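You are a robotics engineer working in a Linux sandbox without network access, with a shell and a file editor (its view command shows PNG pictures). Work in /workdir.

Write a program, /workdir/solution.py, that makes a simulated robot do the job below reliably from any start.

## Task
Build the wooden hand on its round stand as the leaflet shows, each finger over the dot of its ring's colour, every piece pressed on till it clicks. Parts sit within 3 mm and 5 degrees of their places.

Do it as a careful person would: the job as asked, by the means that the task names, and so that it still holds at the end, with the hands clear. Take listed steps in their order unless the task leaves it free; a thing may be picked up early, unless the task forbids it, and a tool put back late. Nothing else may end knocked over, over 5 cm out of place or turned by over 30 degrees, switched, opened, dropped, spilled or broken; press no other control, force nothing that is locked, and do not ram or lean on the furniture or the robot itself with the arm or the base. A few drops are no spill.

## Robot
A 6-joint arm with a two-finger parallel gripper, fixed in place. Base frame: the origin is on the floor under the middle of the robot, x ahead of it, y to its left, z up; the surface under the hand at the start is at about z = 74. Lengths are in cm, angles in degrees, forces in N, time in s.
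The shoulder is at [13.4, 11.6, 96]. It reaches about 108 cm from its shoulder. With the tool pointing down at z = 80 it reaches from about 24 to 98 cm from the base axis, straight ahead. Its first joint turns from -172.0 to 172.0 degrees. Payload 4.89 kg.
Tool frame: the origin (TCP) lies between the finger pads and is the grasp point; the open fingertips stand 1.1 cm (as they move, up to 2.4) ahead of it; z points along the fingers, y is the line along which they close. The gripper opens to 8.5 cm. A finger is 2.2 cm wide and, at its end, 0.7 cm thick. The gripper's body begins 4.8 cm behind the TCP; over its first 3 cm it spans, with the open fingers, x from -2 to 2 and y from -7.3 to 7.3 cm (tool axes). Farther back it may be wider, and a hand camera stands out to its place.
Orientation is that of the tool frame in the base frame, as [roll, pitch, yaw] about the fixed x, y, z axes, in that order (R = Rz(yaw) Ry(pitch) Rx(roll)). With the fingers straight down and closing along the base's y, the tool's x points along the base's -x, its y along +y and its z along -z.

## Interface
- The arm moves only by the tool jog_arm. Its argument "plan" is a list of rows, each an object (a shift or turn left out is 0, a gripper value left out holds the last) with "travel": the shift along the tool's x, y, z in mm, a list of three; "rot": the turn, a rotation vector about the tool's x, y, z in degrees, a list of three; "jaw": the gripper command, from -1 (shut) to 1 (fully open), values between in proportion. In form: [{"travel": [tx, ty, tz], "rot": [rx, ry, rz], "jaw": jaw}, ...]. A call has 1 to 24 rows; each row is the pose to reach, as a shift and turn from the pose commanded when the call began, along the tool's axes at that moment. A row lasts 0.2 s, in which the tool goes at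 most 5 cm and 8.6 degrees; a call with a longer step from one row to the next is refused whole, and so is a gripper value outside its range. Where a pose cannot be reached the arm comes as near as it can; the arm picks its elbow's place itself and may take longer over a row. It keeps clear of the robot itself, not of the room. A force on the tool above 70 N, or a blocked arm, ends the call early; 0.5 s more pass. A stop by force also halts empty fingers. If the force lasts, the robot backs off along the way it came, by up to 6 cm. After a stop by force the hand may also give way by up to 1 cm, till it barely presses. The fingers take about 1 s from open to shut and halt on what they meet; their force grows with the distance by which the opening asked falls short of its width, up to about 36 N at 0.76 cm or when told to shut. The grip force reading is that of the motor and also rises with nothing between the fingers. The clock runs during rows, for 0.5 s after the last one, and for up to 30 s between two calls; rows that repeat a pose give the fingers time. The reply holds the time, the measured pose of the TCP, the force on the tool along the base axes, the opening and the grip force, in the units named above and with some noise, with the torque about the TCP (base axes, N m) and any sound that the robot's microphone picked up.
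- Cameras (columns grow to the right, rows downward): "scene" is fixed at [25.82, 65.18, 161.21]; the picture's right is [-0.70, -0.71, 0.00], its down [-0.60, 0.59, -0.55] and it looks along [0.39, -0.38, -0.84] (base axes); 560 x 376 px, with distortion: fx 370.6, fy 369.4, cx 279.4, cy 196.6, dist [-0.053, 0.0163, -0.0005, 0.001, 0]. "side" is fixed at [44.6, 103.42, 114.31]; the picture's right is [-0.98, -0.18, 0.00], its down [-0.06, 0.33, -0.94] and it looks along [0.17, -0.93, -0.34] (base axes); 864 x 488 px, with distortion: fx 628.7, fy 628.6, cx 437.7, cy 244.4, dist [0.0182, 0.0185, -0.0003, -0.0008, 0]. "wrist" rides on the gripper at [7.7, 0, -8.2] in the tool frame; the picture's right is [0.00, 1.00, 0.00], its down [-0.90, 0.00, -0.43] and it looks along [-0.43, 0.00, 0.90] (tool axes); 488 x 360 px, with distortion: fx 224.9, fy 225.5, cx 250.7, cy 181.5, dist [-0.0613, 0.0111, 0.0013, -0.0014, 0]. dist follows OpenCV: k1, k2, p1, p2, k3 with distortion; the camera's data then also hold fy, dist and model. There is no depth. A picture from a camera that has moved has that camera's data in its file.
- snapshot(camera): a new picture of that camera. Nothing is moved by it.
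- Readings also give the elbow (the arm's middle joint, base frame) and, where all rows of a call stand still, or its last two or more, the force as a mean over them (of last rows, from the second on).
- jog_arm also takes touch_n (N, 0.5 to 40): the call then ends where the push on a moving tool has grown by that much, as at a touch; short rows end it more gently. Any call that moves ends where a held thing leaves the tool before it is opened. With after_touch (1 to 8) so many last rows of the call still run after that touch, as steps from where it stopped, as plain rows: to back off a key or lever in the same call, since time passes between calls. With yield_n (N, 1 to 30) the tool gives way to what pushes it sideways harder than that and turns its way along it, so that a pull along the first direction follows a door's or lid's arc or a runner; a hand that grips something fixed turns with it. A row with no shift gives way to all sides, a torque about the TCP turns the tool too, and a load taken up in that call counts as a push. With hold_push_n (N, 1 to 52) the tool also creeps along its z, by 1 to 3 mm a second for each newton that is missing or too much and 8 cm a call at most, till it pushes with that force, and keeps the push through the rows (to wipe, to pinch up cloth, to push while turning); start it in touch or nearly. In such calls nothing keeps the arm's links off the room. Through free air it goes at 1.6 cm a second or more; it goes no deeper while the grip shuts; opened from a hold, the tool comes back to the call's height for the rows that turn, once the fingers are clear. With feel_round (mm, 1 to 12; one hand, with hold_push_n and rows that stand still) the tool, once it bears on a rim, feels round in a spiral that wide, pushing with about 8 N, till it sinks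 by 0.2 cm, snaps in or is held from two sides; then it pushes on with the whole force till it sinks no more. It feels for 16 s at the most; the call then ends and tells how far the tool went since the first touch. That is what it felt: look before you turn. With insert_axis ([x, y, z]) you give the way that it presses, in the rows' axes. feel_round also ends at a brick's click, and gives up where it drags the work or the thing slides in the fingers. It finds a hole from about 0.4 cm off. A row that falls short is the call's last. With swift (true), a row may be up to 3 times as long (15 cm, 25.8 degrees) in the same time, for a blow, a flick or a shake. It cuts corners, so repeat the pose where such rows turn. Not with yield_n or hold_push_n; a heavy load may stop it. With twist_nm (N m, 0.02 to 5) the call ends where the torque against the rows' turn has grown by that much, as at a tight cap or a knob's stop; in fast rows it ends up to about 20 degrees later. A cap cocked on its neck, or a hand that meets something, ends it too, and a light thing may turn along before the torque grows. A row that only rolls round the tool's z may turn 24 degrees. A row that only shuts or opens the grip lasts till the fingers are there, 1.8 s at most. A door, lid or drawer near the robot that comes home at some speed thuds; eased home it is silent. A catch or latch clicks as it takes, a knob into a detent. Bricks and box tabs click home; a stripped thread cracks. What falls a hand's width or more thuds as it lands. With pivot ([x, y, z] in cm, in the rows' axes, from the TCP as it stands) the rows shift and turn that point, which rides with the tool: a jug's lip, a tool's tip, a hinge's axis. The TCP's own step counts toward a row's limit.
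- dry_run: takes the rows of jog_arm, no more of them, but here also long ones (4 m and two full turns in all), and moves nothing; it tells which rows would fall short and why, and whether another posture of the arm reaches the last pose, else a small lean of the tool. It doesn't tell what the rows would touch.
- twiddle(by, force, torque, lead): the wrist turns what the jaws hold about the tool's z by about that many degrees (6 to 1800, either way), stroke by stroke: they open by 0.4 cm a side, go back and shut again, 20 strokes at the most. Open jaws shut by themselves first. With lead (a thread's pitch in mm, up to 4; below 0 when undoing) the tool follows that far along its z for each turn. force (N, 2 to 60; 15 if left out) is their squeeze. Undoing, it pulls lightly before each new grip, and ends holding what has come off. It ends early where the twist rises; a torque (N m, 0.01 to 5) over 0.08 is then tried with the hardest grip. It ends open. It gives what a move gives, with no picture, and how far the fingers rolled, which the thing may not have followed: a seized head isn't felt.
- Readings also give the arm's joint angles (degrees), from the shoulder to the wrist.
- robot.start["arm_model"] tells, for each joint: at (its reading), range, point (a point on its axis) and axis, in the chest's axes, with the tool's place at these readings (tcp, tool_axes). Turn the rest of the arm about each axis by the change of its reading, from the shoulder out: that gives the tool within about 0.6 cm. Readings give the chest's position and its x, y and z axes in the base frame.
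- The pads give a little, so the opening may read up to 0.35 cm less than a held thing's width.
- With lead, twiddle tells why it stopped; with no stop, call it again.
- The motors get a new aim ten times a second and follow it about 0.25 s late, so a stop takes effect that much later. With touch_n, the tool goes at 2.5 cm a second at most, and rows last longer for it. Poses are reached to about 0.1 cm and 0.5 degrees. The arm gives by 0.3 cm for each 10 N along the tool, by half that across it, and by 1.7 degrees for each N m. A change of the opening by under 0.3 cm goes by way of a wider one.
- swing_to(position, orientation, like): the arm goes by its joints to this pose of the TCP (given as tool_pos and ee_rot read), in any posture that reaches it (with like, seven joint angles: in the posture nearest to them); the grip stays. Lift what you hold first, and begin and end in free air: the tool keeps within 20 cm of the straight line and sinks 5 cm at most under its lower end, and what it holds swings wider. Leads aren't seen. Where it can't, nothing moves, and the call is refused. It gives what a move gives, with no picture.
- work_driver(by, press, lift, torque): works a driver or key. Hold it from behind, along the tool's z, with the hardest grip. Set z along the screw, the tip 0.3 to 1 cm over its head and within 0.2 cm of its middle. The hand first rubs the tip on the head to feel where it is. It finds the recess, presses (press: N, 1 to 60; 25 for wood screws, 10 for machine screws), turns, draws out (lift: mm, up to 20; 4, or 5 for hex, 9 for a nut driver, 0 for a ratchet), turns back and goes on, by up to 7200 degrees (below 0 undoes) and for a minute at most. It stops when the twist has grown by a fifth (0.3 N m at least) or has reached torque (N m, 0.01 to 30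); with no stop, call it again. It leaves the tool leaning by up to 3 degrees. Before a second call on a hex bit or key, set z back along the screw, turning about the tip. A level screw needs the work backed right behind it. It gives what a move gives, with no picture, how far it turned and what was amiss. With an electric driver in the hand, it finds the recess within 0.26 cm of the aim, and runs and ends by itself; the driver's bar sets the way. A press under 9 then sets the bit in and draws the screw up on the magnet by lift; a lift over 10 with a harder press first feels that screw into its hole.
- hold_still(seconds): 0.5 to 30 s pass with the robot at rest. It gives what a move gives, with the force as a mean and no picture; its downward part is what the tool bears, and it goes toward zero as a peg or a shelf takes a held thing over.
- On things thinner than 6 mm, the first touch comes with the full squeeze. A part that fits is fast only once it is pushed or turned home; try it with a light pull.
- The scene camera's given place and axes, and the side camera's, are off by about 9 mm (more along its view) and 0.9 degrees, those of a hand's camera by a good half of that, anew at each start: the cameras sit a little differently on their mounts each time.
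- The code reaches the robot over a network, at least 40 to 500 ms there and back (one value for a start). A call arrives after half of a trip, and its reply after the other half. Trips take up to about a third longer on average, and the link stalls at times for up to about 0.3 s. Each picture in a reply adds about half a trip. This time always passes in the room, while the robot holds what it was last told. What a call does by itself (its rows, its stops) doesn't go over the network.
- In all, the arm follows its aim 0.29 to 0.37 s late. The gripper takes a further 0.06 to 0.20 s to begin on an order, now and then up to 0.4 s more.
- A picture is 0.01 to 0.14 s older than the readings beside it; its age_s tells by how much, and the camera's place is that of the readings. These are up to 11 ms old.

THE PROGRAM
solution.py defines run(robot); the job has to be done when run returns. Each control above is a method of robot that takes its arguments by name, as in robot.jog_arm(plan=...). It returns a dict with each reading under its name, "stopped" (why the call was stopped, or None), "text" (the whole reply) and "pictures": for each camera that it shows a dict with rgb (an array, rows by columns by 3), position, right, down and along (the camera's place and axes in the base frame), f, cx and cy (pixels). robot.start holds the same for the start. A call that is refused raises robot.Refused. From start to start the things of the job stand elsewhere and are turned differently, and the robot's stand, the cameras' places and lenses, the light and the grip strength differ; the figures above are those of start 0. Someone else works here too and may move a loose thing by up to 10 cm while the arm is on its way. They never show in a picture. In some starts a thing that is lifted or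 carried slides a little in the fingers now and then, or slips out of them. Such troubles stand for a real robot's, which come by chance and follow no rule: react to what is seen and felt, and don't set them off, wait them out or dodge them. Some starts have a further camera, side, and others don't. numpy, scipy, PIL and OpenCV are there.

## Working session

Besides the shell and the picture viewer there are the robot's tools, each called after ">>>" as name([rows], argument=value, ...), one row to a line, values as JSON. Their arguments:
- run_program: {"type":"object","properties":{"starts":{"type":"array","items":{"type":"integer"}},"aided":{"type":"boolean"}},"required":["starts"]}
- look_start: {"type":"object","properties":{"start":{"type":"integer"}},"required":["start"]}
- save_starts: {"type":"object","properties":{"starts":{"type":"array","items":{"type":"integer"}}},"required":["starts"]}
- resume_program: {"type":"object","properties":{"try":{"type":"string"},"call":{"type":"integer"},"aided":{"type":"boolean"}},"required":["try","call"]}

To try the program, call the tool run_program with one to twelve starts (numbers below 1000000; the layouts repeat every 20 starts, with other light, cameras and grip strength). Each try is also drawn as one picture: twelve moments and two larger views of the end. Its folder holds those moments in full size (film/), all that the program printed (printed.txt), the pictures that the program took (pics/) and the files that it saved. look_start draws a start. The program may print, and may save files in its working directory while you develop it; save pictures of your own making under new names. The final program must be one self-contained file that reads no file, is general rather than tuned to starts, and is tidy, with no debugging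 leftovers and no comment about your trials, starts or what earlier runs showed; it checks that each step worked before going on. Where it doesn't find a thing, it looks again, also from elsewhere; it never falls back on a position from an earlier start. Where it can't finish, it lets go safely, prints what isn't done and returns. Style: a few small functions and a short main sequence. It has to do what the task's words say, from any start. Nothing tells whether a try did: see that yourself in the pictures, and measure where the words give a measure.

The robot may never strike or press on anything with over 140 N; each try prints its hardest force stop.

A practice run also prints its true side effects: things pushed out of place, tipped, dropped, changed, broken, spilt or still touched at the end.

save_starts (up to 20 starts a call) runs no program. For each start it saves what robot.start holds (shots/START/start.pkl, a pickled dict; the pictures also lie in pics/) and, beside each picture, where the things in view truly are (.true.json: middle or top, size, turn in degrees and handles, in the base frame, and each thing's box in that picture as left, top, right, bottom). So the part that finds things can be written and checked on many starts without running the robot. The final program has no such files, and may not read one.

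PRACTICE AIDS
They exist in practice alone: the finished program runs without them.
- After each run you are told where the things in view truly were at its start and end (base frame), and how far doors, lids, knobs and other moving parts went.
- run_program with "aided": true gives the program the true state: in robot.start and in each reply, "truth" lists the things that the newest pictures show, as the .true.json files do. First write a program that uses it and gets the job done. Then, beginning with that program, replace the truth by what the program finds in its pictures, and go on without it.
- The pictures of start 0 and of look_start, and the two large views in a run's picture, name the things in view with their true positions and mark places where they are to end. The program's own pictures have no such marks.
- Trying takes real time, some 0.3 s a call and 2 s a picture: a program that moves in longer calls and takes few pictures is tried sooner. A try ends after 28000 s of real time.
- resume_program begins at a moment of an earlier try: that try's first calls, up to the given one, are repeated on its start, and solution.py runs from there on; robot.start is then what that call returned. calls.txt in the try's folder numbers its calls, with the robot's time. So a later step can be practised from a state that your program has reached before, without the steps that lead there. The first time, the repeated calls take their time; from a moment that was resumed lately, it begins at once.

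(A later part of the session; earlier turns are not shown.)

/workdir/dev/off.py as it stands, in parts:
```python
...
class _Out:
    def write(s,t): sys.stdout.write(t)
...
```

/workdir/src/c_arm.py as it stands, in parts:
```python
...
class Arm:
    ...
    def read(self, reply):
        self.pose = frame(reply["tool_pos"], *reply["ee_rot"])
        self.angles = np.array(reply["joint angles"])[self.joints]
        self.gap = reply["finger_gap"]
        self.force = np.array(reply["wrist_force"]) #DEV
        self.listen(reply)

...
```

```bash
cd /workdir; cat dev/x_drop.py; echo ------; cat dev/x_pin.py; echo -----; cat dev/build.sh; ls; ls tries 2>/dev/null | tail
```

```text
_jog=Arm.jog; _rng=np.random.default_rng(); _drops={}
def _jog2(self, rows, **options):
    rig=_ST['rig']
    if rig.part and self.gap>SHUT and 'travel' in rows[0] and 'hold_push_n' not in options and len(rows)>6 and _drops.get(rig.part,0)<1 and _rng.random()<0.35 and self.clicks<1+9*(rig.part not in rig.site.loose):
        k=int(_rng.integers(1,len(rows)-3))
        if (self.pose@frame(np.array(rows[k]['travel'])/10))[2,3]>84:
            _drops[rig.part]=1; rows=[dict(r) for r in rows[:k+3]]; rows[k]['jaw']=min(1,2*(self.gap+1.2)/OPEN-1)
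            _jog(self,rows); note('TESTDROP',rig.part.name,self.pose); _jog(self,[{'jaw':-1}]); self.aim=self.pose
            return 'test drop'
    return _jog(self,rows,**options)
Arm.jog=_jog2
_pr=print
def print(*a):
    note('PRINT',*a) if 'test drop' in str(a[0]) or 'slipped' in str(a[0]) else _pr(*a)
------

_rng=np.random.default_rng(); _drops={}; _press=put_on
def put_on(rig, seat, opening):
    if _drops.get(rig.part,0)<1 and _rng.random()<0.8:
        _drops[rig.part]=1; arm=rig.arm; tool=hold_over(rig, rig.site.hand @ seat); top=arm.aim[2,3]-tool[2,3]
        h=_rng.uniform(1.5,top); arm.move([nudged(tool,[*_rng.normal(0,0.08,2),h,0,0,0])])
        arm.grip(min(OPEN,arm.gap+1.0)); note('TESTDROP',rig.part.name,h); arm.grip(0); arm.aim=arm.pose
        if arm.gap<SHUT: raise Trouble('test drop')
    _press(rig, seat, opening)
_pr=print
def print(*a):
    note('PRINT',*a) if 'test drop' in str(a[0]) or 'slipped' in str(a[0]) else _pr(*a)
-----
#!/bin/bash
cd /workdir
if [ "$1" = clean ]; then cat src/[a-y]_*.py | grep -v '#DEV' > solution.py; else cat src/[a-y]_*.py dev/tail_dev.py > solution.py; fi
python3 -m py_compile solution.py && wc -l solution.py
__pycache__
dev
pics
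runs
shots
solution.py
src
start0
v
```

```bash
cd /workdir; cat src/h_act.py
```

```text
# ---------------------------------------------------------------- handling the parts

def see_held(rig):
    """Bring the held part's pose in the tool up to date: it may have slid or swung between the pads."""
    view, pads = rig.snap().apart_from(rig.site.hand), frame((0, 0, 1.2))
    view.given = inv(rig.arm.pose @ pads) @ view.given
    pieces, down = placed(inv(pads) @ rig.held, rig.part.wood), -rig.arm.pose[2, :3]
    give = [0.15, 0.05, 0.3, 0.5, 1.5 if rig.part in (WRIST, PALM) else 5, 0.5]
    fits = [fit(pieces, frame(down * slide), [view], give) for slide in np.arange(0, 2.5, 0.4)]
    slip, match = max(fits, key=lambda found: found[1] - 0.1 * norm(found[0][:3, 3]))
    note('in hand', match, slip) #DEV
    if match > 0.4:
        rig.held = pads @ slip @ inv(pads) @ rig.held


def check_hand(rig, part, pose):
    """With a part on or over it, check that the hand is where it was."""
    view = rig.snap().apart_from(None, placed(pose, part.wood + part.trim))
    match = fit_hand(rig.site, rig.site.hand, [view], 0.1, (4, 3, 2, 2))[1]
    note('track', match) #DEV
    if match < 0.4:
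        rig.site.loose.pop(part, None)
        raise Trouble("the hand is no longer where it was")


def reach_for(rig, part, grasp):
    """Bring the open fingers round a part, with a last look on the way in case it has been moved."""
    arm, site = rig.arm, rig.site
    arm.grip(grasp.opening)
    rig.travel(backed_off(grasp.tool))
    if site.is_at_seat(part, grasp.pose):
        check_hand(rig, part, grasp.pose)
    elif fit(part.wood, grasp.pose, [rig.snap().apart_from(site.hand)], [0.1], (3, 2))[1] < 0.35:
        raise Trouble("it is no longer where it was")
    touched = arm.follow([backed_off(grasp.tool), grasp.tool], touch_n=3)
    short = norm(arm.pose[:3, 3] - grasp.tool[:3, 3])
    if touched:
        arm.move([raised(arm.aim, 0.2)])
    if short > (0.3 if touched else 0.5):
        site.blocked.append(grasp.tool)
        raise Trouble(f"the gripper stopped {short:.1f} cm short of it")
    if not touched:
        arm.settle(grasp.tool, 0.08)


def take_hold(rig, part, grasp):
    arm = rig.arm
    reach_for(rig, part, grasp)
    arm.grip(0)
    note('gripped', arm.gap, arm.force, step_between(grasp.tool, arm.pose)) #DEV
    if abs(arm.gap - grasp.hold.width) > 0.45:
        gap = arm.gap
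        rig.site.blocked.append(grasp.tool)
        let_go(rig, grasp.opening)
        raise Trouble(f"the fingers shut to {gap:.1f} cm on it")
    rig.part, rig.held, rig.taken_from = part, gripped(inv(arm.pose) @ grasp.pose, grasp.hold), grasp.pose
    del rig.site.loose[part]


def let_go(rig, opening):
    rig.arm.grip(opening)
    rig.part = None
    rig.arm.follow([backed_off(rig.arm.aim)], touch_n=4)


def hold_over(rig, place):
    """Carry the held part over a place; returns the tool pose that sets it down there."""
    rig.travel(place @ inv(rig.held))
    see_held(rig)
    tool = place @ inv(rig.held)
    rig.arm.move([raised(tool, rig.arm.aim[2, 3] - tool[2, 3])])
    return tool


def put_down(rig, spot, opening):
    arm, part, tool = rig.arm, rig.part, hold_over(rig, spot)
    if arm.follow([raised(tool, 0.6)], touch_n=2):
        note('early touch', arm.force, step_between(tool, arm.pose)) #DEV
        arm.move([raised(arm.aim, 0.4)])
    arm.follow([raised(tool, -1)], stride=0.08, touch_n=1.5)
    note('put down', arm.force, step_between(tool, arm.pose)) #DEV
    rig.check_grip()
    let_go(rig, opening)
    rig.site.loose[part] = spot


def press_home(rig, opening, clicks_before):
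    """Press the held part down its pin, feeling round for the hole, till it and all under it have clicked; let go."""
    arm, built = rig.arm, rig.site.built
    for push, spiral in ((12, 3), (18, 5)):
        if arm.clicks <= max(clicks_before, len(built)):
            rig.check_grip()
            arm.jog([{}] * 10, hold_push_n=push, insert_axis=(-arm.aim[2, :3]).tolist(), feel_round=spiral)
            note('felt', arm.clicks, arm.force, arm.pose) #DEV
    if arm.clicks <= clicks_before:
        raise Trouble("it did not click")
    built.append(rig.part)
    arm.clicks = len(built)
    let_go(rig, opening)


def put_on(rig, seat, opening):
    arm, tool = rig.arm, hold_over(rig, rig.site.hand @ seat)
    check_hand(rig, rig.part, arm.pose @ rig.held)
    clicks_before = arm.clicks
    if not arm.follow([raised(tool, 2.8)], touch_n=2.5):
        arm.settle(raised(tool, 2.8), 0.04)
        note('settled', step_between(tool, arm.pose)) #DEV
        arm.follow([raised(arm.aim, -3.2)], stride=0.25, touch_n=2.5)
    note('touched', arm.clicks, arm.force, step_between(tool, arm.pose), tool) #DEV
    rig.check_grip()
    if arm.pose[2, 3] - tool[2, 3] > 4.2:
        raise Trouble("it met something well above its pin")
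    press_home(rig, opening, clicks_before)


def carry(rig, part):
    """Take a loose part to its pin or, if no grasp allows that, to where it can be taken better."""
    site, pose = rig.site, locate(rig, part)
    if site.is_at_seat(part, pose) and rig.arm.clicks > len(site.built):  # it has dropped onto its pin and clicked
        del site.loose[part]
        site.built.append(part)
        return
    grasp, target, is_seat = choose(rig, part, pose)
    take_hold(rig, part, grasp)
    rig.rise()
    see_held(rig)
    (put_on if is_seat else put_down)(rig, target, grasp.opening)


def inspect(rig, part):
    """Look at the part just pressed on; returns by how much it is twisted. If it is not there it counts as loose."""
    site, seat = rig.site, rig.site.seat(part)
    views = close_views(rig, part, site.hand @ seat)
    hand, _ = fit_hand(site, site.hand, views, 0.5)
    alone = [view.apart_from(hand, placed(hand, site.hand_pieces(site.built[:-1]))) for view in views]
    pose, match = fit(part.wood, hand @ seat, alone, [0.05, 0.05, 0.2, 0.1, 0.1, 20], (5, 4, 3, 2, 2, 2, 2))
    note('inspected', part.name, match, step_between(hand @ seat, pose), hand) #DEV
    if match < 0.4 or norm(pose[:3, 3] - (hand @ seat)[:3, 3]) > 0.3 or rig.arm.clicks < len(site.built):
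        site.loose[site.built.pop()] = pose
        rig.arm.clicks = min(rig.arm.clicks, len(site.built))
        raise Trouble("it is not seen in its place")
    site.hand = hand
    if part is PALM:
        site.pins = find_pins(rig, views)
        return heading((inv(site.board) @ hand)[:3, 1])
    return 0 if part.round else heading((inv(hand) @ pose)[:3, 0])


def true_up(rig, part, twist):
    """Ease a twisted part off its catch, turn it true on its pin and press it home again."""
    arm, site = rig.arm, rig.site
    if part is PALM:
        site.hand = site.hand @ frame(yaw=-twist)
    seat = site.hand @ site.seat(part)
    site.loose[site.built.pop()] = pose = seat @ frame(yaw=twist)
    grasp = choose(rig, part, pose)[0]
    take_hold(rig, part, grasp)
    arm.move([raised(arm.aim, 0.7)], stride=0.1)
    note('eased', arm.clicks, arm.force, arm.pose) #DEV
    clicks = arm.clicks
    if clicks > len(site.built):
        raise Trouble("it did not come off its catch")
    arm.move([seat @ inv(pose) @ arm.aim])
    press_home(rig, grasp.opening, clicks)


def find_pins(rig, views):
    """The pin for each ring colour, looking at the palm's dots from more places while they are unclear."""
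    palm = rig.site.hand @ rig.site.seat(PALM)
    for ranges in (CLOSE[1:], CLOSE[2:], FAR):
        pins, margin = read_dots(views, palm)
        note('dots', str(pins), margin) #DEV
        if margin > 0.15:
            break
        views = views + rig.look(apply(palm, PALM.middle), ranges, 4)
    return pins


def free_hand(rig):
    """Put down what is still held, on a free spot or else where it came from, then lift the gripper and open it."""
    arm = rig.arm
    if rig.part and arm.gap < SHUT:
        rig.part = None
        arm.read(rig.robot.hold_still(seconds=4))
    rig.rise()
    if rig.part:
        see_held(rig)
        gaps = (min(OPEN, arm.gap + 1.4), arm.gap)
        spot = spot_for(rig, rig.part, rig.held, gaps, standing_attitudes(rig.part, rig.held))
        put_down(rig, rig.taken_from if spot is None else spot, gaps[0])
        free_hand(rig)
        survey(rig)
    elif arm.gap < OPEN - 0.3:
        arm.grip(OPEN)


def build_in(rig, part):
    """Work on one part until it is seen to sit true on its pin, starting over after any trouble."""
    for _ in range(25):
        try:
            free_hand(rig)
            if part not in rig.site.built:
                carry(rig, part)
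                continue
            twist = inspect(rig, part)
            note('twist', twist) #DEV
            if abs(twist) < 2.2:
                return
            true_up(rig, part, twist)
        except Trouble as trouble:
            print(f"{part.name}: {trouble}")
    raise Trouble(f"the {part.name} could not be put on true")


def withdraw(rig):
    for _ in range(3):
        try:
            free_hand(rig)
            return rig.travel(rig.viewpoint(rig.site.hand[:3, 3] - [10, 0, 0], 0, 45, 25))
        except Trouble as trouble:
            print(f"Withdrawing: {trouble}")


def run(robot):
    rig = Rig(robot)
    note('rig', rig) #DEV
    try:
        find_site(rig)
        calibrate(rig)
        for part in LEAFLET_ORDER:
            build_in(rig, part)
        print("The hand is built: every part has clicked on and is seen in its place.")
    except (Trouble, Lost) as trouble:
        missing = [part.name for part in LEAFLET_ORDER if part not in rig.site.built]
        print(f"Stopped, as {trouble}. Not put on: {', '.join(missing)}.")
    withdraw(rig)
```

```bash
cd /workdir; python3 - <<'E'
import re
d=open('dev/x_drop.py').read()
d=d.replace(" and self.clicks<1+9*(rig.part not in rig.site.loose)","")
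open('dev/x_drop.py','w').write(d)
E
cat src/c_arm.py; cat dev/tail_dev.py; cat src/f_rig.py
```

```text
# ---------------------------------------------------------------- the arm

OPEN, SHUT = 8.5, 0.8  # under SHUT there is nothing between the fingers
POSTURE = [(-180, 180), (-25, 180), (18, 156), (-180, 250), (20, 160), (-180, 180)]  # clear of the robot's own body


def pad_tip(gap):
    """How far the fingertips stand ahead of the TCP at this opening."""
    return np.sqrt(5.7 ** 2 - (gap / 2 - 0.62) ** 2) - 3.3


def gripper_fingers(gap):
    tip, y = pad_tip(gap), gap / 2
    pad = np.vstack([box((-1.1, 1.1), (y, y + 0.75), (tip, tip - 3.8)), box((-0.8, 0.8), [y + 1.5], [tip - 3.8])])
    link = np.vstack([box((-1.95, 1.95), (y + 0.2, y + 3), [tip - 3.8]), box((-1.95, 1.95), (y / 2, y + 3), [-5])])
    return [pad, pad * [1, -1, 1], link, link * [1, -1, 1]]


GRIPPER_BODY = [box((-2.4, 2.4), (-7.6, 7.6), (-10, -4.7)), box((-5.8, 7), (-4.2, 4.2), (-13.5, -7.4)),
                box((5.8, 11), (-2.3, 2.3), (-12.5, -7.1)), lathe((4.4, -20), (4.4, -10))]


@lru_cache
def body_points():
    return skin(GRIPPER_BODY, 1.0)


@lru_cache
def gripper_points(gap):
    return np.vstack([skin(gripper_fingers(gap), 0.4), body_points()])


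class Arm:
    """Kinematics, moves and the readings that come back from them."""

    def __init__(self, robot):
        self.robot, model = robot, robot.start["arm_model"]
        chest = frame(robot.start["chest position"])
        chest[:3, :3] = np.transpose(robot.start["chest axes"])
        self.joints = [k for k, (low, high) in enumerate(model["range"]) if high > low]
        ranges = np.array(model["range"])[self.joints] + [4, -4]
        self.least, self.most = np.clip(ranges.T, *np.transpose(POSTURE))
        self.points = apply(chest, model["point"])[self.joints]
        self.axes = np.array(model["axis"])[self.joints] @ chest[:3, :3].T
        self.clicks = 0  # catches heard to take, less those heard to let go
        self.read(robot.start)
        self.home, self.home_pose, self.aim = self.angles, self.pose, self.pose

    def read(self, reply):
        self.pose = frame(reply["tool_pos"], *reply["ee_rot"])
        self.angles = np.array(reply["joint angles"])[self.joints]
        self.gap = reply["finger_gap"]
        self.force = np.array(reply["wrist_force"]) #DEV
        self.listen(reply)

    def listen(self, reply):
        heard = " ".join(line for line in reply["text"].splitlines() if "heard" in line)
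        self.clicks += heard.count("snap") - heard.count("pop")

    def forward(self, angles):
        """The tool's pose, and a point and the axis of each joint."""
        moved, points, axes = np.eye(4), [], []
        for point, axis, turn in zip(self.points, self.axes, np.radians(angles - self.home)):
            points.append(apply(moved, point))
            axes.append(moved[:3, :3] @ axis)
            joint = nudged(np.eye(4), np.r_[0, 0, 0, axis * turn])
            joint[:3, 3] = point - joint[:3, :3] @ point
            moved = moved @ joint
        return moved @ self.home_pose, np.array(points), np.array(axes)

    def solve(self, pose):
        """Joint angles for a pose in the arm's usual posture, or None if it is out of reach."""
        angles, weight = self.home.copy(), np.array([1, 1, 1, 25, 25, 25])
        swing = heading(pose[:3, 3] - self.points[0]) - heading(self.home_pose[:3, 3] - self.points[0])
        angles[0] += swing
        angles[5] += swing - heading(pose[:3, 1]) + heading(self.home_pose[:3, 1])
        for _ in range(20):
            now, points, axes = self.forward(angles)
            error = step_between(now, pose) * weight
            if norm(error) < 0.02:
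                angles[5] = (angles[5] + 180) % 360 - 180
                return angles if (angles > self.least).all() and (angles < self.most).all() else None
            jacobian = np.c_[np.cross(axes, now[:3, 3] - points), axes] * weight
            turn = np.degrees(np.linalg.solve(jacobian @ jacobian.T + np.eye(6), jacobian @ error))
            angles += turn / max(1, abs(turn).max() / 25)
        return None

    def underside(self, angles):
        """Points under the forearm and the wrist's housings."""
        tool, points, _ = self.forward(angles)
        knots = [*points[2:5], apply(tool, [0, 0, -24])]
        spine = np.vstack([np.linspace(a, b, int(norm(b - a) / 2) + 2) for a, b in zip(knots, knots[1:])])
        ball = lathe((2, -6.3), (4.2, -5), (6.3, -2), sides=10)
        return (spine[:, None] + ball).reshape(-1, 3)

    def jog(self, rows, **options):
        try:
            reply = self.robot.jog_arm(plan=rows, **options)
        except self.robot.Refused as refusal:
            raise Trouble(f"a move was refused: {refusal}") from refusal
        self.read(reply)
        if reply["stopped"] or "hold_push_n" in options:
            self.aim = self.pose
        return reply["stopped"]

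    def follow(self, poses, stride=4.0, **options):
        """Go through the poses in straight lines; returns why the arm stopped early, or None."""
        path = [self.aim]
        for pose in poses:
            start, step = path[-1], step_between(path[-1], pose)
            count = int(max(norm(step[:3]) / stride, np.degrees(norm(step[3:])) / 8)) + 1
            path += [nudged(start, step * k / count) for k in range(1, count + 1)]
        for first in range(1, len(path), 21):
            steps = [step_between(np.eye(4), inv(path[first - 1]) @ pose) for pose in path[first:first + 21]]
            rows = [{"travel": (s[:3] * 10).tolist(), "rot": np.degrees(s[3:]).tolist()} for s in steps]
            stopped = self.jog(rows + rows[-1:] * 3, **options)
            if stopped:
                return stopped
        miss = step_between(path[-1], self.pose)
        self.aim = nudged(path[-1], miss * 0.25) if norm(miss[:3]) < 0.5 else self.pose
        return None

    def move(self, poses, **options):
        stopped = self.follow(poses, **options)
        if stopped:
            raise Trouble(f"the move stopped early: {stopped}")

    def settle(self, pose, within):
        """Creep to a pose by the readings."""
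        for _ in range(4):
            miss = step_between(self.pose, pose)
            if norm(miss[:2]) < within:
                break
            self.move([nudged(self.aim, 0.7 * miss)])

    def grip(self, gap):
        self.jog([{"jaw": float(np.clip(2 * gap / OPEN - 1, -1, 1))}])




import pickle, time as _time, traceback
_LOG=[]; _ST={}
def _fmt(a):
    if isinstance(a,np.ndarray):
        if a.shape==(4,4): return str(np.r_[a[:3,3].round(2),Rotation.from_matrix(a[:3,:3]).as_euler('xyz',degrees=True).round(1)].tolist()).replace(' ','')
        if a.shape==(6,): return str(np.r_[a[:3].round(2),np.degrees(a[3:]).round(1)].tolist()).replace(' ','')
        return str(a.round(1).tolist()).replace(' ','')
    return f'{a:.2f}' if isinstance(a,(float,np.floating)) else str(a)
def note(tag,*a):
    if tag=='rig': _ST['rig']=a[0]; return
    if 'f' not in _ST: return
    if tag=='snap':
        r=_ST['rig']; s=r.site
        _LOG.append(dict(pic=a[0],pose=a[1],gap=a[2],fix=a[3].copy(),bal=r.balance,call=_ST['n'],hand=s.hand.copy(),board=s.board.copy(),built=[p.name for p in s.built],pins=dict(s.pins),loose={p.name:v for p,v in s.loose.items()},part=r.part and r.part.name,held=r.held,truth=dict(_ST['truth']))); return
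    _ST['f'].write(f"[{_ST['n']} p{len(_LOG)} t{_ST['t']:.0f}] {tag} "+' '.join(map(_fmt,a))+'\n'); _ST['f'].flush()
class _Spy:
    def __init__(s,r): s._r=r; s.start=r.start; s.Refused=r.Refused
    def __getattr__(s,n):
        def call(**k):
            rep=getattr(s._r,n)(**k); _ST['n']+=1; _ST['t']=rep.get('clock',_ST['t'])
            for t in rep.get('truth') or []:
                _ST['truth'][t['name']]=t
            h=[l for l in rep['text'].splitlines() if 'heard' in l]
            if h or (rep.get('stopped') and 'touch' not in rep['stopped']): note('   >',n,h,str(rep.get('stopped'))[:140],str(rep.get('tool_pos')),str(rep.get('finger_gap')))
            return rep
        return call
_run=run; _print=print
def print(*a):
    note('PRINT',*a)
    if 'is built' not in str(a[0]): _print(*[str(x)[:160] for x in a])
def run(robot):
    _ST.update(f=open('notes.txt','w'),n=0,t=0,truth={}); t0=_time.process_time()
    try: _run(_Spy(robot))
    except Exception: note('CRASH',traceback.format_exc()); _print('CRASH',traceback.format_exc()[-300:])
    _print('built',len(_ST['rig'].site.built),'cpu',round(_time.process_time()-t0))
    pickle.dump(dict(log=_LOG,start={k:v for k,v in robot.start.items() if k!='pictures'}),open('log.pkl','wb'))
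# ---------------------------------------------------------------- getting about and looking

CEILING = 9.5  # no loose part stands higher than this over the table
CLOSE = [(18, 38), (21, 38), (25, 33), (22, 18), (28, 15), (34, 10), (24, -20)]  # camera distance and slant
BESIDE = [(18, 30), (21, 30), (25, 25), (28, 15)]
FAR = [(34, 33), (38, 30), (42, 20)]
OVERHEAD = [(52, 10), (48, 18), (44, 28), (44, 38)]


class Rig:
    """The arm with its camera, at work on a site. `part` is what it holds, `held` that part's pose in the tool."""

    def __init__(self, robot):
        self.robot, self.arm, self.fix, self.balance = robot, Arm(robot), np.eye(4), (1, 1, 1)
        self.mount = inv(self.arm.pose) @ camera_pose(robot.start["pictures"]["wrist"])
        self.site = Site(frame((65, 0, TABLE_HEIGHT)))
        self.part = self.held = self.taken_from = None

    def check_grip(self):
        if self.arm.gap < SHUT:
            raise Trouble("it slipped out of the fingers")

    def load(self):
        """The held part's points in the tool frame."""
        return apply(self.held, self.part.points[::5]) if self.part else NOTHING

    def room(self, headroom, pose, points):
        """The headroom of points on the tool and of the forearm; below zero if the pose is out of reach."""
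        room = headroom(apply(pose, points))
        angles = self.arm.solve(pose) if room > 0 else None
        return -1 if angles is None else min(room, headroom(self.arm.underside(angles)))

    def lifts(self, poses, postures):
        """How far the tool has to rise from each pose to be over everything on the table."""
        headroom, gripper = self.site.terrain(2, clutter=False, ceiling=CEILING), gripper_points(round(self.arm.gap, 1))
        return [max(0, 1 - headroom(np.vstack([apply(pose, gripper), apply(raised(pose, -1.2), self.load()),
                                               self.arm.underside(angles)]))) for pose, angles in zip(poses, postures)]

    def rise(self):
        """Go straight up till clear of everything; slowly at first with a part, which may sit on a pin."""
        start, lift = self.arm.aim, self.lifts([self.arm.aim], [self.arm.angles])[0]
        if lift > 1.5 and self.part:
            self.arm.move([raised(start, 1.5)], stride=0.3)
        if lift > 0.3:
            self.arm.move([raised(start, lift)])

    def travel(self, goal):
        """Rise, then go over everything on the table to the goal, or to the lowest safe place above it."""
        arm, end = self.arm, self.arm.solve(goal)
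        if end is None:
            raise Trouble("a pose is out of reach")
        route = np.linspace(arm.angles, end, int(max(abs(end - arm.angles) / [2.2, 2.2, 3, 6, 6, 7])) + 2)
        poses = [arm.aim] + [arm.forward(angles)[0] for angles in route[1:-1]] + [goal]
        lifts = self.lifts(poses, route)
        path = list(map(raised, poses, ndimage.maximum_filter1d(lifts, 3)))
        for leg in (path[:1], path[1:], [raised(goal, lifts[-1])]):
            if norm(step_between(arm.aim, leg[-1]) * [1, 1, 1, 20, 20, 20]) > 0.3 or len(leg) > 1:
                arm.move(leg)

    def snap(self):
        reply = self.robot.snapshot(camera="wrist")
        self.arm.listen(reply)
        picture = reply["pictures"]["wrist"]
        note('snap', picture, self.arm.pose, self.arm.gap, self.fix) #DEV
        gripper = gripper_fingers(self.arm.gap) + [box((-2.2, 2.2), (-7.3, 7.3), (-6, -4.8))]
        return View(picture, self.fix, placed(self.arm.pose, gripper), self.balance)

    def viewpoint(self, target, azimuth, distance, slant):
        """The tool pose that shows the target a little above the picture's middle, clear of the fingers."""
        camera = frame(target, pitch=180 - slant, yaw=azimuth) @ frame((0, 0, -distance))
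        lean = slant + distance / 5 - angle(self.mount[:3, 2], (0, 0, 1))
        return frame(camera[:3, 3], pitch=180 - lean, yaw=azimuth) @ frame(-self.mount[:3, 3])

    def look(self, target, ranges, count=3, spread=75, azimuth=None):
        """Pictures of a point from several sides, each from the first of the ranges that is free and in reach."""
        headroom, hand = self.site.terrain(2, clutter=False, ceiling=CEILING), self.site.terrain(0.5, clutter=False)
        points, poses = np.vstack([gripper_points(round(self.arm.gap, 1)), self.load()]), []
        for turn in range(-spread, spread + 1, 15):
            for distance, slant in ranges:
                pose = self.viewpoint(target, (heading(target) if azimuth is None else azimuth) + turn, distance, slant)
                sight = np.linspace(target, apply(pose, self.mount[:3, 3]), 40)
                if hand(sight[norm(sight - target, axis=1) > 7]) > 0 and self.room(headroom, pose, points) > 1:
                    poses.append(pose)
                    break
        if not poses:
            raise Trouble(f"there is no place to look at {np.round(target)} from")
        chosen = np.linspace(0, len(poses) - 1, count) if count > 1 else [len(poses) // 2]
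        poses = [poses[round(k)] for k in chosen]
        if angle(poses[-1][:3, 1], self.arm.pose[:3, 1]) < angle(poses[0][:3, 1], self.arm.pose[:3, 1]):
            poses.reverse()
        views = []
        for pose in poses:
            self.travel(pose)
            views.append(self.snap())
        return views


def find_site(rig):
    """Find the board, first by the fixed camera and then from above."""
    fixed = View(rig.robot.snapshot(camera="scene")["pictures"]["scene"], np.eye(4))
    guesses = [find_board([fixed], TABLE_HEIGHT)[0]] + [frame((65, y, TABLE_HEIGHT)) for y in (0, 40, -40)]
    for guess in guesses:
        for _ in range(2):
            if guess is None or not 45 < norm(guess[:2, 3]) < 100:
                break
            rig.site = Site(frame(guess[:3, 3]))
            views = rig.look(guess[:3, 3] - [6, 0, 0], OVERHEAD, 1, 15)
            guess, whole = find_board(views, TABLE_HEIGHT)
            if whole:
                rig.site, rig.balance = Site(guess), white_balance(views[0], guess)
                note('board', guess, str(np.round(rig.balance, 2))) #DEV
                return
    raise Lost("the board is nowhere to be seen")


def calibrate(rig):
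    """Fit the stand's place and the hand camera's mounting error together, from pictures all round the stand."""
    site = rig.site
    for _ in range(3):
        views = rig.look(site.hand[:3, 3], OVERHEAD, 1, 15)
        site.hand = find_stand(site, views)
        middle = site.hand[:3, 3]
        views += rig.look(middle, [(19, 30), (22, 30), (26, 20)], 3, 120)
        views += rig.look(middle, [(22, 5), (26, 10)], 2, 45) + rig.look(middle, [(22, 48), (26, 45), (30, 35)], 1)
        rig.fix[:] = np.eye(4)
        give = [2, 2, 1, 0.01, 0.01, 0.01] + [0.7] * 6
        hand, _ = fit(STAND.wood, site.hand, views, give, (16, 12, 8, 6, 4, 3, 2, 2, 2))
        worst = min(fit(STAND.wood, hand, [view], [0.01], (2,))[1] for view in views)
        note('calibrated', worst, hand, rig.fix) #DEV
        if worst > 0.45:
            site.hand, site.board[2, 3] = hand, hand[2, 3] - STAND_HEIGHT - BOARD_THICK
            return
    raise Trouble("the stand is not clearly seen")


def fit_hand(site, hand, views, give, reaches=(6, 4, 3, 2, 2, 2)):
    """The hand's pose near a guess: by the stand's rim until the palm is on, then by the palm and the fingers."""
    if PALM not in site.built:
        views = [view.apart_from(None, placed(hand, site.hand_pieces(site.built))) for view in views]
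        return fit(STAND.wood, hand, views, [give, give, 0.02, 0.01, 0.01, 0.01], reaches)
    pieces = site.hand_pieces(part for part in site.built if part is not THUMB)
    views = [view.apart_from(hand) for view in views]
    return fit(pieces, hand, views, [give, give, 0.02, 0.01, 0.01, 10 * give], reaches)


def survey(rig, wide=False):
    """Look the table over and bring the site up to date."""
    site = rig.site
    views = rig.look(apply(site.board, [-6, 0, 0]), OVERHEAD, 1, 15)
    for spot in [(-20, -36), (-5, -32), (-25, 0), (-5, 32), (-20, 36)] if wide else [(-7, -16), (-7, 16)]:
        views += rig.look(apply(site.board, [*spot, 1.5]), FAR, 3, 90)
    if wide:
        views += close_views(rig, site.next_part(), site.hand @ site.seat(site.next_part()))
    board, whole = find_board(views, site.board[2, 3])
    site.board = board if whole else site.board
    moved = find_stand(site, views)
    tries = [site.hand] + [moved @ frame(yaw=yaw) for yaw in (range(0, 360, 20) if PALM in site.built else [0])]
    site.hand, match = max((fit_hand(site, hand, views, 1) for hand in tries), key=lambda found: found[1])
    note('surveyed hand', match, site.hand) #DEV
    site.loose, site.clutter = recognise(site, views, apply(site.board, [-12, 0, 0]), (32, 56 if wide else 48), 0.35)


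def close_views(rig, part, pose):
    """Pictures of a part from close by; a thumb on the hand shows its turn best from its own side."""
    middle, site = apply(pose, part.middle), rig.site
    if part is THUMB and site.is_at_seat(part, pose):
        return rig.look(middle, BESIDE, 3, 45, heading(site.hand[:3, 0]))
    return rig.look(middle, CLOSE)


def locate(rig, part):
    """The part's exact pose from close by; the table is searched again whenever it is not where it was."""
    site, surveys = rig.site, 0
    for _ in range(12):
        if part not in site.loose:
            if surveys == 5:
                break
            survey(rig, wide=surveys % 2 == 1)
            surveys += 1
            continue
        middle = apply(site.loose[part], part.middle)
        found, _ = recognise(site, close_views(rig, part, site.loose[part]), middle, (14, 14), 0.5)
        del site.loose[part]
        site.loose.update(found)
        if part in found and norm(apply(found[part], part.middle) - middle) < 3:
            return found[part]
    raise Lost(f"the {part.name} is nowhere to be seen")
```

```bash
cd /workdir; dev/build.sh; cat dev/x_pin.py >> solution.py; python3 -m py_compile solution.py
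```

```text
1283 solution.py
```

>>> run_program(starts=[335,336,337,338,339])

```text
start 335: the program ran to its end; ended at 1614 s after 638 calls; force stops 0; side effects: none; picture: runs/034_start335/film.png
truly, at the start (base frame, cm): wooden wrist middle [54.8, 52.1, 76.9], turned 178.0 degrees; wooden palm middle [80.5, 34.6, 78.9], turned -86.0 degrees; black-ringed finger middle [66.5, 51.5, 78.5], turned -90.0 degrees; green-ringed finger middle [66.5, 22.5, 78.2], turned -90.0 degrees; red-ringed finger middle [73.0, 15.5, 78.1], turned -90.0 degrees; blue-ringed finger middle [58.5, 35.1, 76.6], turned 41.0 degrees; wooden thumb middle [45.2, 50.7, 76.6], turned -9.0 degrees
truly, at the end (base frame, cm): wooden wrist middle [69.9, 36.4, 79.6], turned -174.0 degrees; wooden palm middle [69.9, 37.5, 85.4], turned -90.0 degrees; black-ringed finger middle [69.9, 37.3, 92.3], turned 135.0 degrees; green-ringed finger middle [69.9, 35.4, 92.0], turned -96.0 degrees; red-ringed finger middle [69.9, 39.2, 91.8], turned 165.0 degrees; blue-ringed finger middle [69.9, 33.5, 91.2], turned 108.0 degrees; wooden thumb middle [69.9, 42.0, 86.4], turned -89.0 degrees; round hand stand middle [69.9, 36.4, 76.3], turned -90.0 degrees; wooden hand drawing board middle [74.9, 36.4, 74.9], turned -90.0 degrees
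green-ringed finger: it met something well above its pin
green-ringed finger: the move stopped early: stopped in row 13: the held thing left the tool; the commanded pose is now the measured one
built 7 cpu 216

start 336: the program ran to its end; ended at 1457 s after 540 calls; force stops 0; side effects: none; picture: runs/034_start336/film.png
truly, at the start (base frame, cm): wooden wrist middle [44.6, 43.6, 76.9], turned 166.0 degrees; wooden palm middle [73.2, 21.2, 78.9], turned 126.0 degrees; black-ringed finger middle [56.5, 51.5, 78.5], turned -90.0 degrees; green-ringed finger middle [56.5, 22.5, 78.2], turned -90.0 degrees; red-ringed finger middle [63.0, 15.5, 78.1], turned -90.0 degrees; blue-ringed finger middle [42.0, 38.3, 76.6], turned 145.0 degrees; wooden thumb middle [66.2, 58.9, 77.4], turned -171.0 degrees; round hand stand middle [60.0, 36.5, 76.3], turned -90.0 degrees
truly, at the end (base frame, cm): wooden wrist middle [60.0, 36.5, 79.6], turned 122.0 degrees; wooden palm middle [60.0, 37.7, 85.4], turned -90.0 degrees; black-ringed finger middle [60.0, 37.5, 92.3], turned 135.0 degrees; green-ringed finger middle [60.0, 35.6, 92.0], turned -8.0 degrees; red-ringed finger middle [60.0, 39.4, 91.8], turned -40.0 degrees; blue-ringed finger middle [60.0, 33.7, 91.2], turned -131.0 degrees; wooden thumb middle [60.0, 42.1, 86.4], turned -89.0 degrees; round hand stand middle [60.0, 36.5, 76.3], turned -90.0 degrees; wooden hand drawing board middle [65.0, 36.5, 74.9], turned -90.0 degrees
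thumb: the fingers shut to 0.0 cm on it
built 7 cpu 158

start 337: the program ran to its end; ended at 1466 s after 526 calls; force stops 0; side effects: none; picture: runs/034_start337/film.png
truly, at the start (base frame, cm): wooden wrist middle [67.1, 52.1, 77.7], turned -132.0 degrees; wooden palm middle [39.4, 26.9, 78.1], turned -79.0 degrees; black-ringed finger middle [51.5, 51.5, 78.5], turned -90.0 degrees; green-ringed finger middle [51.5, 22.5, 78.2], turned -90.0 degrees; red-ringed finger middle [58.0, 15.5, 78.1], turned -90.0 degrees; blue-ringed finger middle [45.8, 52.6, 77.4], turned -50.0 degrees; wooden thumb middle [59.7, 47.0, 77.4], turned 41.0 degrees; round hand stand middle [55.0, 36.5, 76.3], turned -90.0 degrees; wooden hand drawing board middle [60.0, 36.5, 74.9], turned -90.0 degrees
truly, at the end (base frame, cm): wooden wrist middle [54.9, 36.4, 79.6], turned -169.0 degrees; wooden palm middle [54.9, 37.6, 85.4], turned -90.0 degrees; black-ringed finger middle [54.9, 37.4, 92.3], turned 140.0 degrees; green-ringed finger middle [54.9, 35.5, 92.0], turned -9.0 degrees; red-ringed finger middle [54.9, 39.3, 91.8], turned 165.0 degrees; blue-ringed finger middle [54.9, 33.6, 91.2], turned 162.0 degrees; wooden thumb middle [54.9, 42.0, 86.4], turned -91.0 degrees; round hand stand middle [54.9, 36.4, 76.3], turned -90.0 degrees; wooden hand drawing board middle [60.0, 36.5, 74.9], turned -90.0 degrees
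palm: the move stopped early: stopped in row 6: the held thing left the tool; the commanded pose is now the measured one
palm: the move stopped early: stopped in row 6: the held thing left the tool; the commanded pose is now the measured one
palm: the move stopped early: stopped in row 6: the held thing left the tool; the commanded pose is now the measured one
palm: the move stopped early: stopped in row 1: the held thing left the tool; the commanded pose is now the measured one
built 7 cpu 155

start 338: the program ran to its end; ended at 997 s after 408 calls; force stops 0; side effects: none; picture: runs/034_start338/film.png
truly, at the start (base frame, cm): wooden wrist middle [74.9, 46.8, 77.7], turned -56.0 degrees; wooden palm middle [79.8, 36.7, 78.9], turned -178.0 degrees; black-ringed finger middle [61.5, 51.5, 78.5], turned -90.0 degrees; green-ringed finger middle [61.5, 22.5, 78.2], turned -90.0 degrees; red-ringed finger middle [68.0, 15.5, 78.1], turned -90.0 degrees; blue-ringed finger middle [56.1, 41.5, 77.4], turned 111.0 degrees; wooden thumb middle [68.9, 62.9, 77.4], turned 78.0 degrees
truly, at the end (base frame, cm): wooden wrist middle [65.0, 36.5, 79.6], turned -56.0 degrees; wooden palm middle [65.0, 37.7, 85.4], turned -90.0 degrees; black-ringed finger middle [65.0, 37.5, 92.3], turned 135.0 degrees; green-ringed finger middle [65.0, 35.6, 92.0], turned 165.0 degrees; red-ringed finger middle [65.0, 39.4, 91.8], turned 165.0 degrees; blue-ringed finger middle [65.0, 33.7, 91.2], turned 20.0 degrees; wooden thumb middle [65.0, 42.1, 86.4], turned -90.0 degrees; round hand stand middle [65.0, 36.5, 76.3], turned -90.0 degrees; wooden hand drawing board middle [70.0, 36.5, 74.9], turned -90.0 degrees
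built 7 cpu 118

start 339: the program ran to its end; ended at 990 s after 429 calls; force stops 0; side effects: none; picture: runs/034_start339/film.png
truly, at the start (base frame, cm): wooden wrist middle [37.5, 30.0, 76.9], turned 78.0 degrees; wooden palm middle [66.7, 27.0, 78.9], turned 34.0 degrees; black-ringed finger middle [51.5, 46.5, 78.5], turned -90.0 degrees; green-ringed finger middle [51.5, 17.5, 78.2], turned -90.0 degrees; red-ringed finger middle [58.0, 10.5, 78.1], turned -90.0 degrees; blue-ringed finger middle [66.9, 53.1, 77.4], turned -8.0 degrees; wooden thumb middle [45.0, 37.5, 77.4], turned 26.0 degrees; round hand stand middle [55.0, 31.5, 76.3], turned -90.0 degrees; wooden hand drawing board middle [60.0, 31.5, 74.9], turned -90.0 degrees; wooden hand leaflet middle [86.5, 30.6, 87.3], turned -90.0 degrees
truly, at the end (base frame, cm): wooden wrist middle [55.0, 31.5, 79.6], turned 49.0 degrees; wooden palm middle [55.0, 32.7, 85.4], turned -90.0 degrees; black-ringed finger middle [55.0, 32.5, 92.3], turned 136.0 degrees; green-ringed finger middle [55.0, 30.6, 92.0], turned -16.0 degrees; red-ringed finger middle [55.0, 34.4, 91.8], turned 165.0 degrees; blue-ringed finger middle [55.0, 28.7, 91.2], turned 72.0 degrees; wooden thumb middle [55.0, 37.1, 86.4], turned -88.0 degrees; round hand stand middle [55.0, 31.5, 76.3], turned -90.0 degrees; wooden hand drawing board middle [60.0, 31.5, 74.9], turned -90.0 degrees
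built 7 cpu 135
```

```bash
cd /workdir; for s in 335 336 337 338 339; do echo == $s; grep -c TESTDROP runs/034_start$s/notes.txt; grep -E "eased|twist|pop" runs/034_start$s/notes.txt | cut -c1-110 | grep -v "twist 0$"; echo snaps $(grep -o snap runs/034_start$s/notes.txt | wc -l) pops $(grep -o "pop" runs/034_start$s/notes.txt | wc -l); done; grep -E "PRINT|TESTDROP|heard|gripped" runs/034_start337/notes.txt | cut -c1-200 | head -60
```

```text
== 335
7
[149 p49 t370] twist -0.30
[637 p187 t1608] twist 1.55
snaps 7 pops 0
== 336
5
[88 p31 t251]    > jog_arm ['heard: pop'] None [59.99, 36.63, 94.11] 2.42
[105 p36 t287] twist 0.01
[539 p163 t1451] twist 1.57
snaps 8 pops 1
== 337
5
[255 p88 t779] twist -0.11
[506 p159 t1416] twist -3.48
[513 p160 t1435]    > jog_arm ['heard: pop'] None [54.97, 42.5, 87.82] 1.78
[513 p160 t1435] eased 6 [0.0,0.7,-0.1] [54.97,42.5,87.82,179.8,20.1,86.4]
[525 p163 t1459] twist -1.02
snaps 8 pops 1
== 338
3
[88 p31 t227]    > jog_arm ['heard: pop'] None [65.12, 36.58, 93.48] 2.4
[106 p36 t260] twist 0.05
[407 p118 t992] twist -1.53
snaps 8 pops 1
== 339
5
[150 p58 t384] twist 0.17
[409 p136 t951] twist -3.21
[416 p137 t966]    > jog_arm ['heard: pop'] None [55.07, 37.48, 87.8] 1.79
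[416 p137 t966] eased 6 [-1.0,0.0,-0.1] [55.07,37.48,87.8,180.0,20.1,87.0]
[428 p140 t985] twist 0.80
snaps 8 pops 1
[43 p19 t138] gripped 4.48 [0.0,0.6,0.4] [0.02,0.0,0.07,0.1,0.1,0.1]
[52 p21 t158] TESTDROP wrist 1.52
[65 p23 t200]    > jog_arm ['heard: snap'] stopped in row 10: it sank and bears again, or is held from two sides; the commanded pose is now the measured one [54.86, 36.4, 81.1] 3.98
[86 p30 t256] gripped 2.38 [-0.7,0.4,0.6] [0.04,0.01,-0.0,0.2,-0.0,-0.1]
[88 p30 t261] PRINT palm: the move stopped early: stopped in row 6: the held thing left the tool; the commanded pose is now the measured one
[115 p41 t354] gripped 2.39 [0.1,0.6,-0.6] [-0.01,-0.07,0.07,0.0,-0.1,-0.1]
[117 p41 t359] PRINT palm: the move stopped early: stopped in row 6: the held thing left the tool; the commanded pose is now the measured one
[144 p52 t455] gripped 7.50 [0.2,0.8,0.3] [0.0,-0.04,0.02,-0.2,-0.2,-0.2]
[146 p52 t460] PRINT palm: the move stopped early: stopped in row 6: the held thing left the tool; the commanded pose is now the measured one
[173 p63 t551] gripped 7.54 [-1.0,-0.7,0.4] [0.02,-0.04,0.04,0.0,0.1,-0.2]
[198 p69 t624] gripped 2.38 [-0.6,0.3,-0.1] [-0.0,-0.05,-0.02,0.1,-0.1,0.0]
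[200 p69 t630]    > jog_arm ['heard: thud'] None [39.81, 24.11, 91.0] 0.01
[202 p70 t632] PRINT palm: the move stopped early: stopped in row 1: the held thing left the tool; the commanded pose is now the measured one
[229 p81 t725] gripped 2.40 [0.7,0.0,0.4] [0.02,-0.06,0.01,0.0,0.1,-0.1]
[237 p83 t741] TESTDROP palm 2.84
[245 p85 t756]    > jog_arm ['heard: snap'] stopped in row 13: the force on the tool changed by as much as was asked; the commanded pose now lies on the row's line, as far along as the [54.9, 36.37, 8
[266 p92 t812] gripped 1.49 [-0.2,-0.2,0.5] [-0.06,-0.05,0.02,0.1,-0.0,-0.1]
[274 p94 t830] TESTDROP black-ringed finger 1.82
[287 p96 t855]    > jog_arm ['heard: snap'] stopped in row 9: it sank and bears again, or is held from two sides; the commanded pose is now the measured one [54.89, 37.35, 94.81] 1.41
[308 p103 t909] gripped 1.53 [-0.3,0.5,-0.6] [0.01,-0.04,-0.08,0.3,-0.1,-0.2]
[316 p105 t926] TESTDROP green-ringed finger 8.29
[317 p105 t928] PRINT green-ringed finger: test drop
[344 p116 t1021] gripped 1.51 [0.0,0.6,0.0] [0.05,0.02,-0.04,0.1,0.1,0.0]
[359 p119 t1056]    > jog_arm ['heard: snap'] stopped in row 14: the force on the tool changed by as much as was asked; the commanded pose now lies on the row's line, as far along as the [54.9, 35.39,
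[381 p126 t1112] gripped 1.52 [-0.6,-0.4,0.5] [0.01,0.0,0.07,0.0,-0.1,-0.1]
[390 p129 t1136]    > jog_arm ['heard: snap'] stopped in row 14: the force on the tool changed by as much as was asked; the commanded pose now lies on the row's line, as far along as the [54.9, 39.29,
[412 p136 t1190] gripped 1.60 [0.3,-0.3,0.1] [-0.04,0.04,-0.04,-0.1,-0.1,0.1]
[421 p138 t1210] TESTDROP blue-ringed finger 2.89
[434 p140 t1239]    > jog_arm ['heard: snap'] stopped in row 10: it sank and bears again, or is held from two sides; the commanded pose is now the measured one [54.82, 33.22, 94.9] 1.27
[458 p147 t1299] gripped 1.80 [-0.8,-0.6,0.1] [0.07,-0.03,0.02,-0.0,-0.0,0.0]
[484 p153 t1368] gripped 1.80 [-0.5,0.0,-0.5] [-0.01,-0.01,-0.05,-0.0,-0.1,0.0]
[496 p156 t1396]    > jog_arm ['heard: snap'] stopped in row 13: the force on the tool changed by as much as was asked; the commanded pose now lies on the row's line, as far along as the [54.91, 42.49
[512 p160 t1432] gripped 1.78 [-0.3,0.1,0.1] [-0.01,-0.01,-0.02,-0.1,-0.2,0.2]
[513 p160 t1435]    > jog_arm ['heard: pop'] None [54.97, 42.5, 87.82] 1.78
[515 p160 t1440]    > jog_arm ['heard: snap'] stopped in row 8: it sank and bears again, or is held from two sides; the commanded pose is now the measured one [54.93, 42.53, 87.1] 1.78
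[525 p163 t1459] PRINT The hand is built: every part has clicked on and is seen in its place.
```

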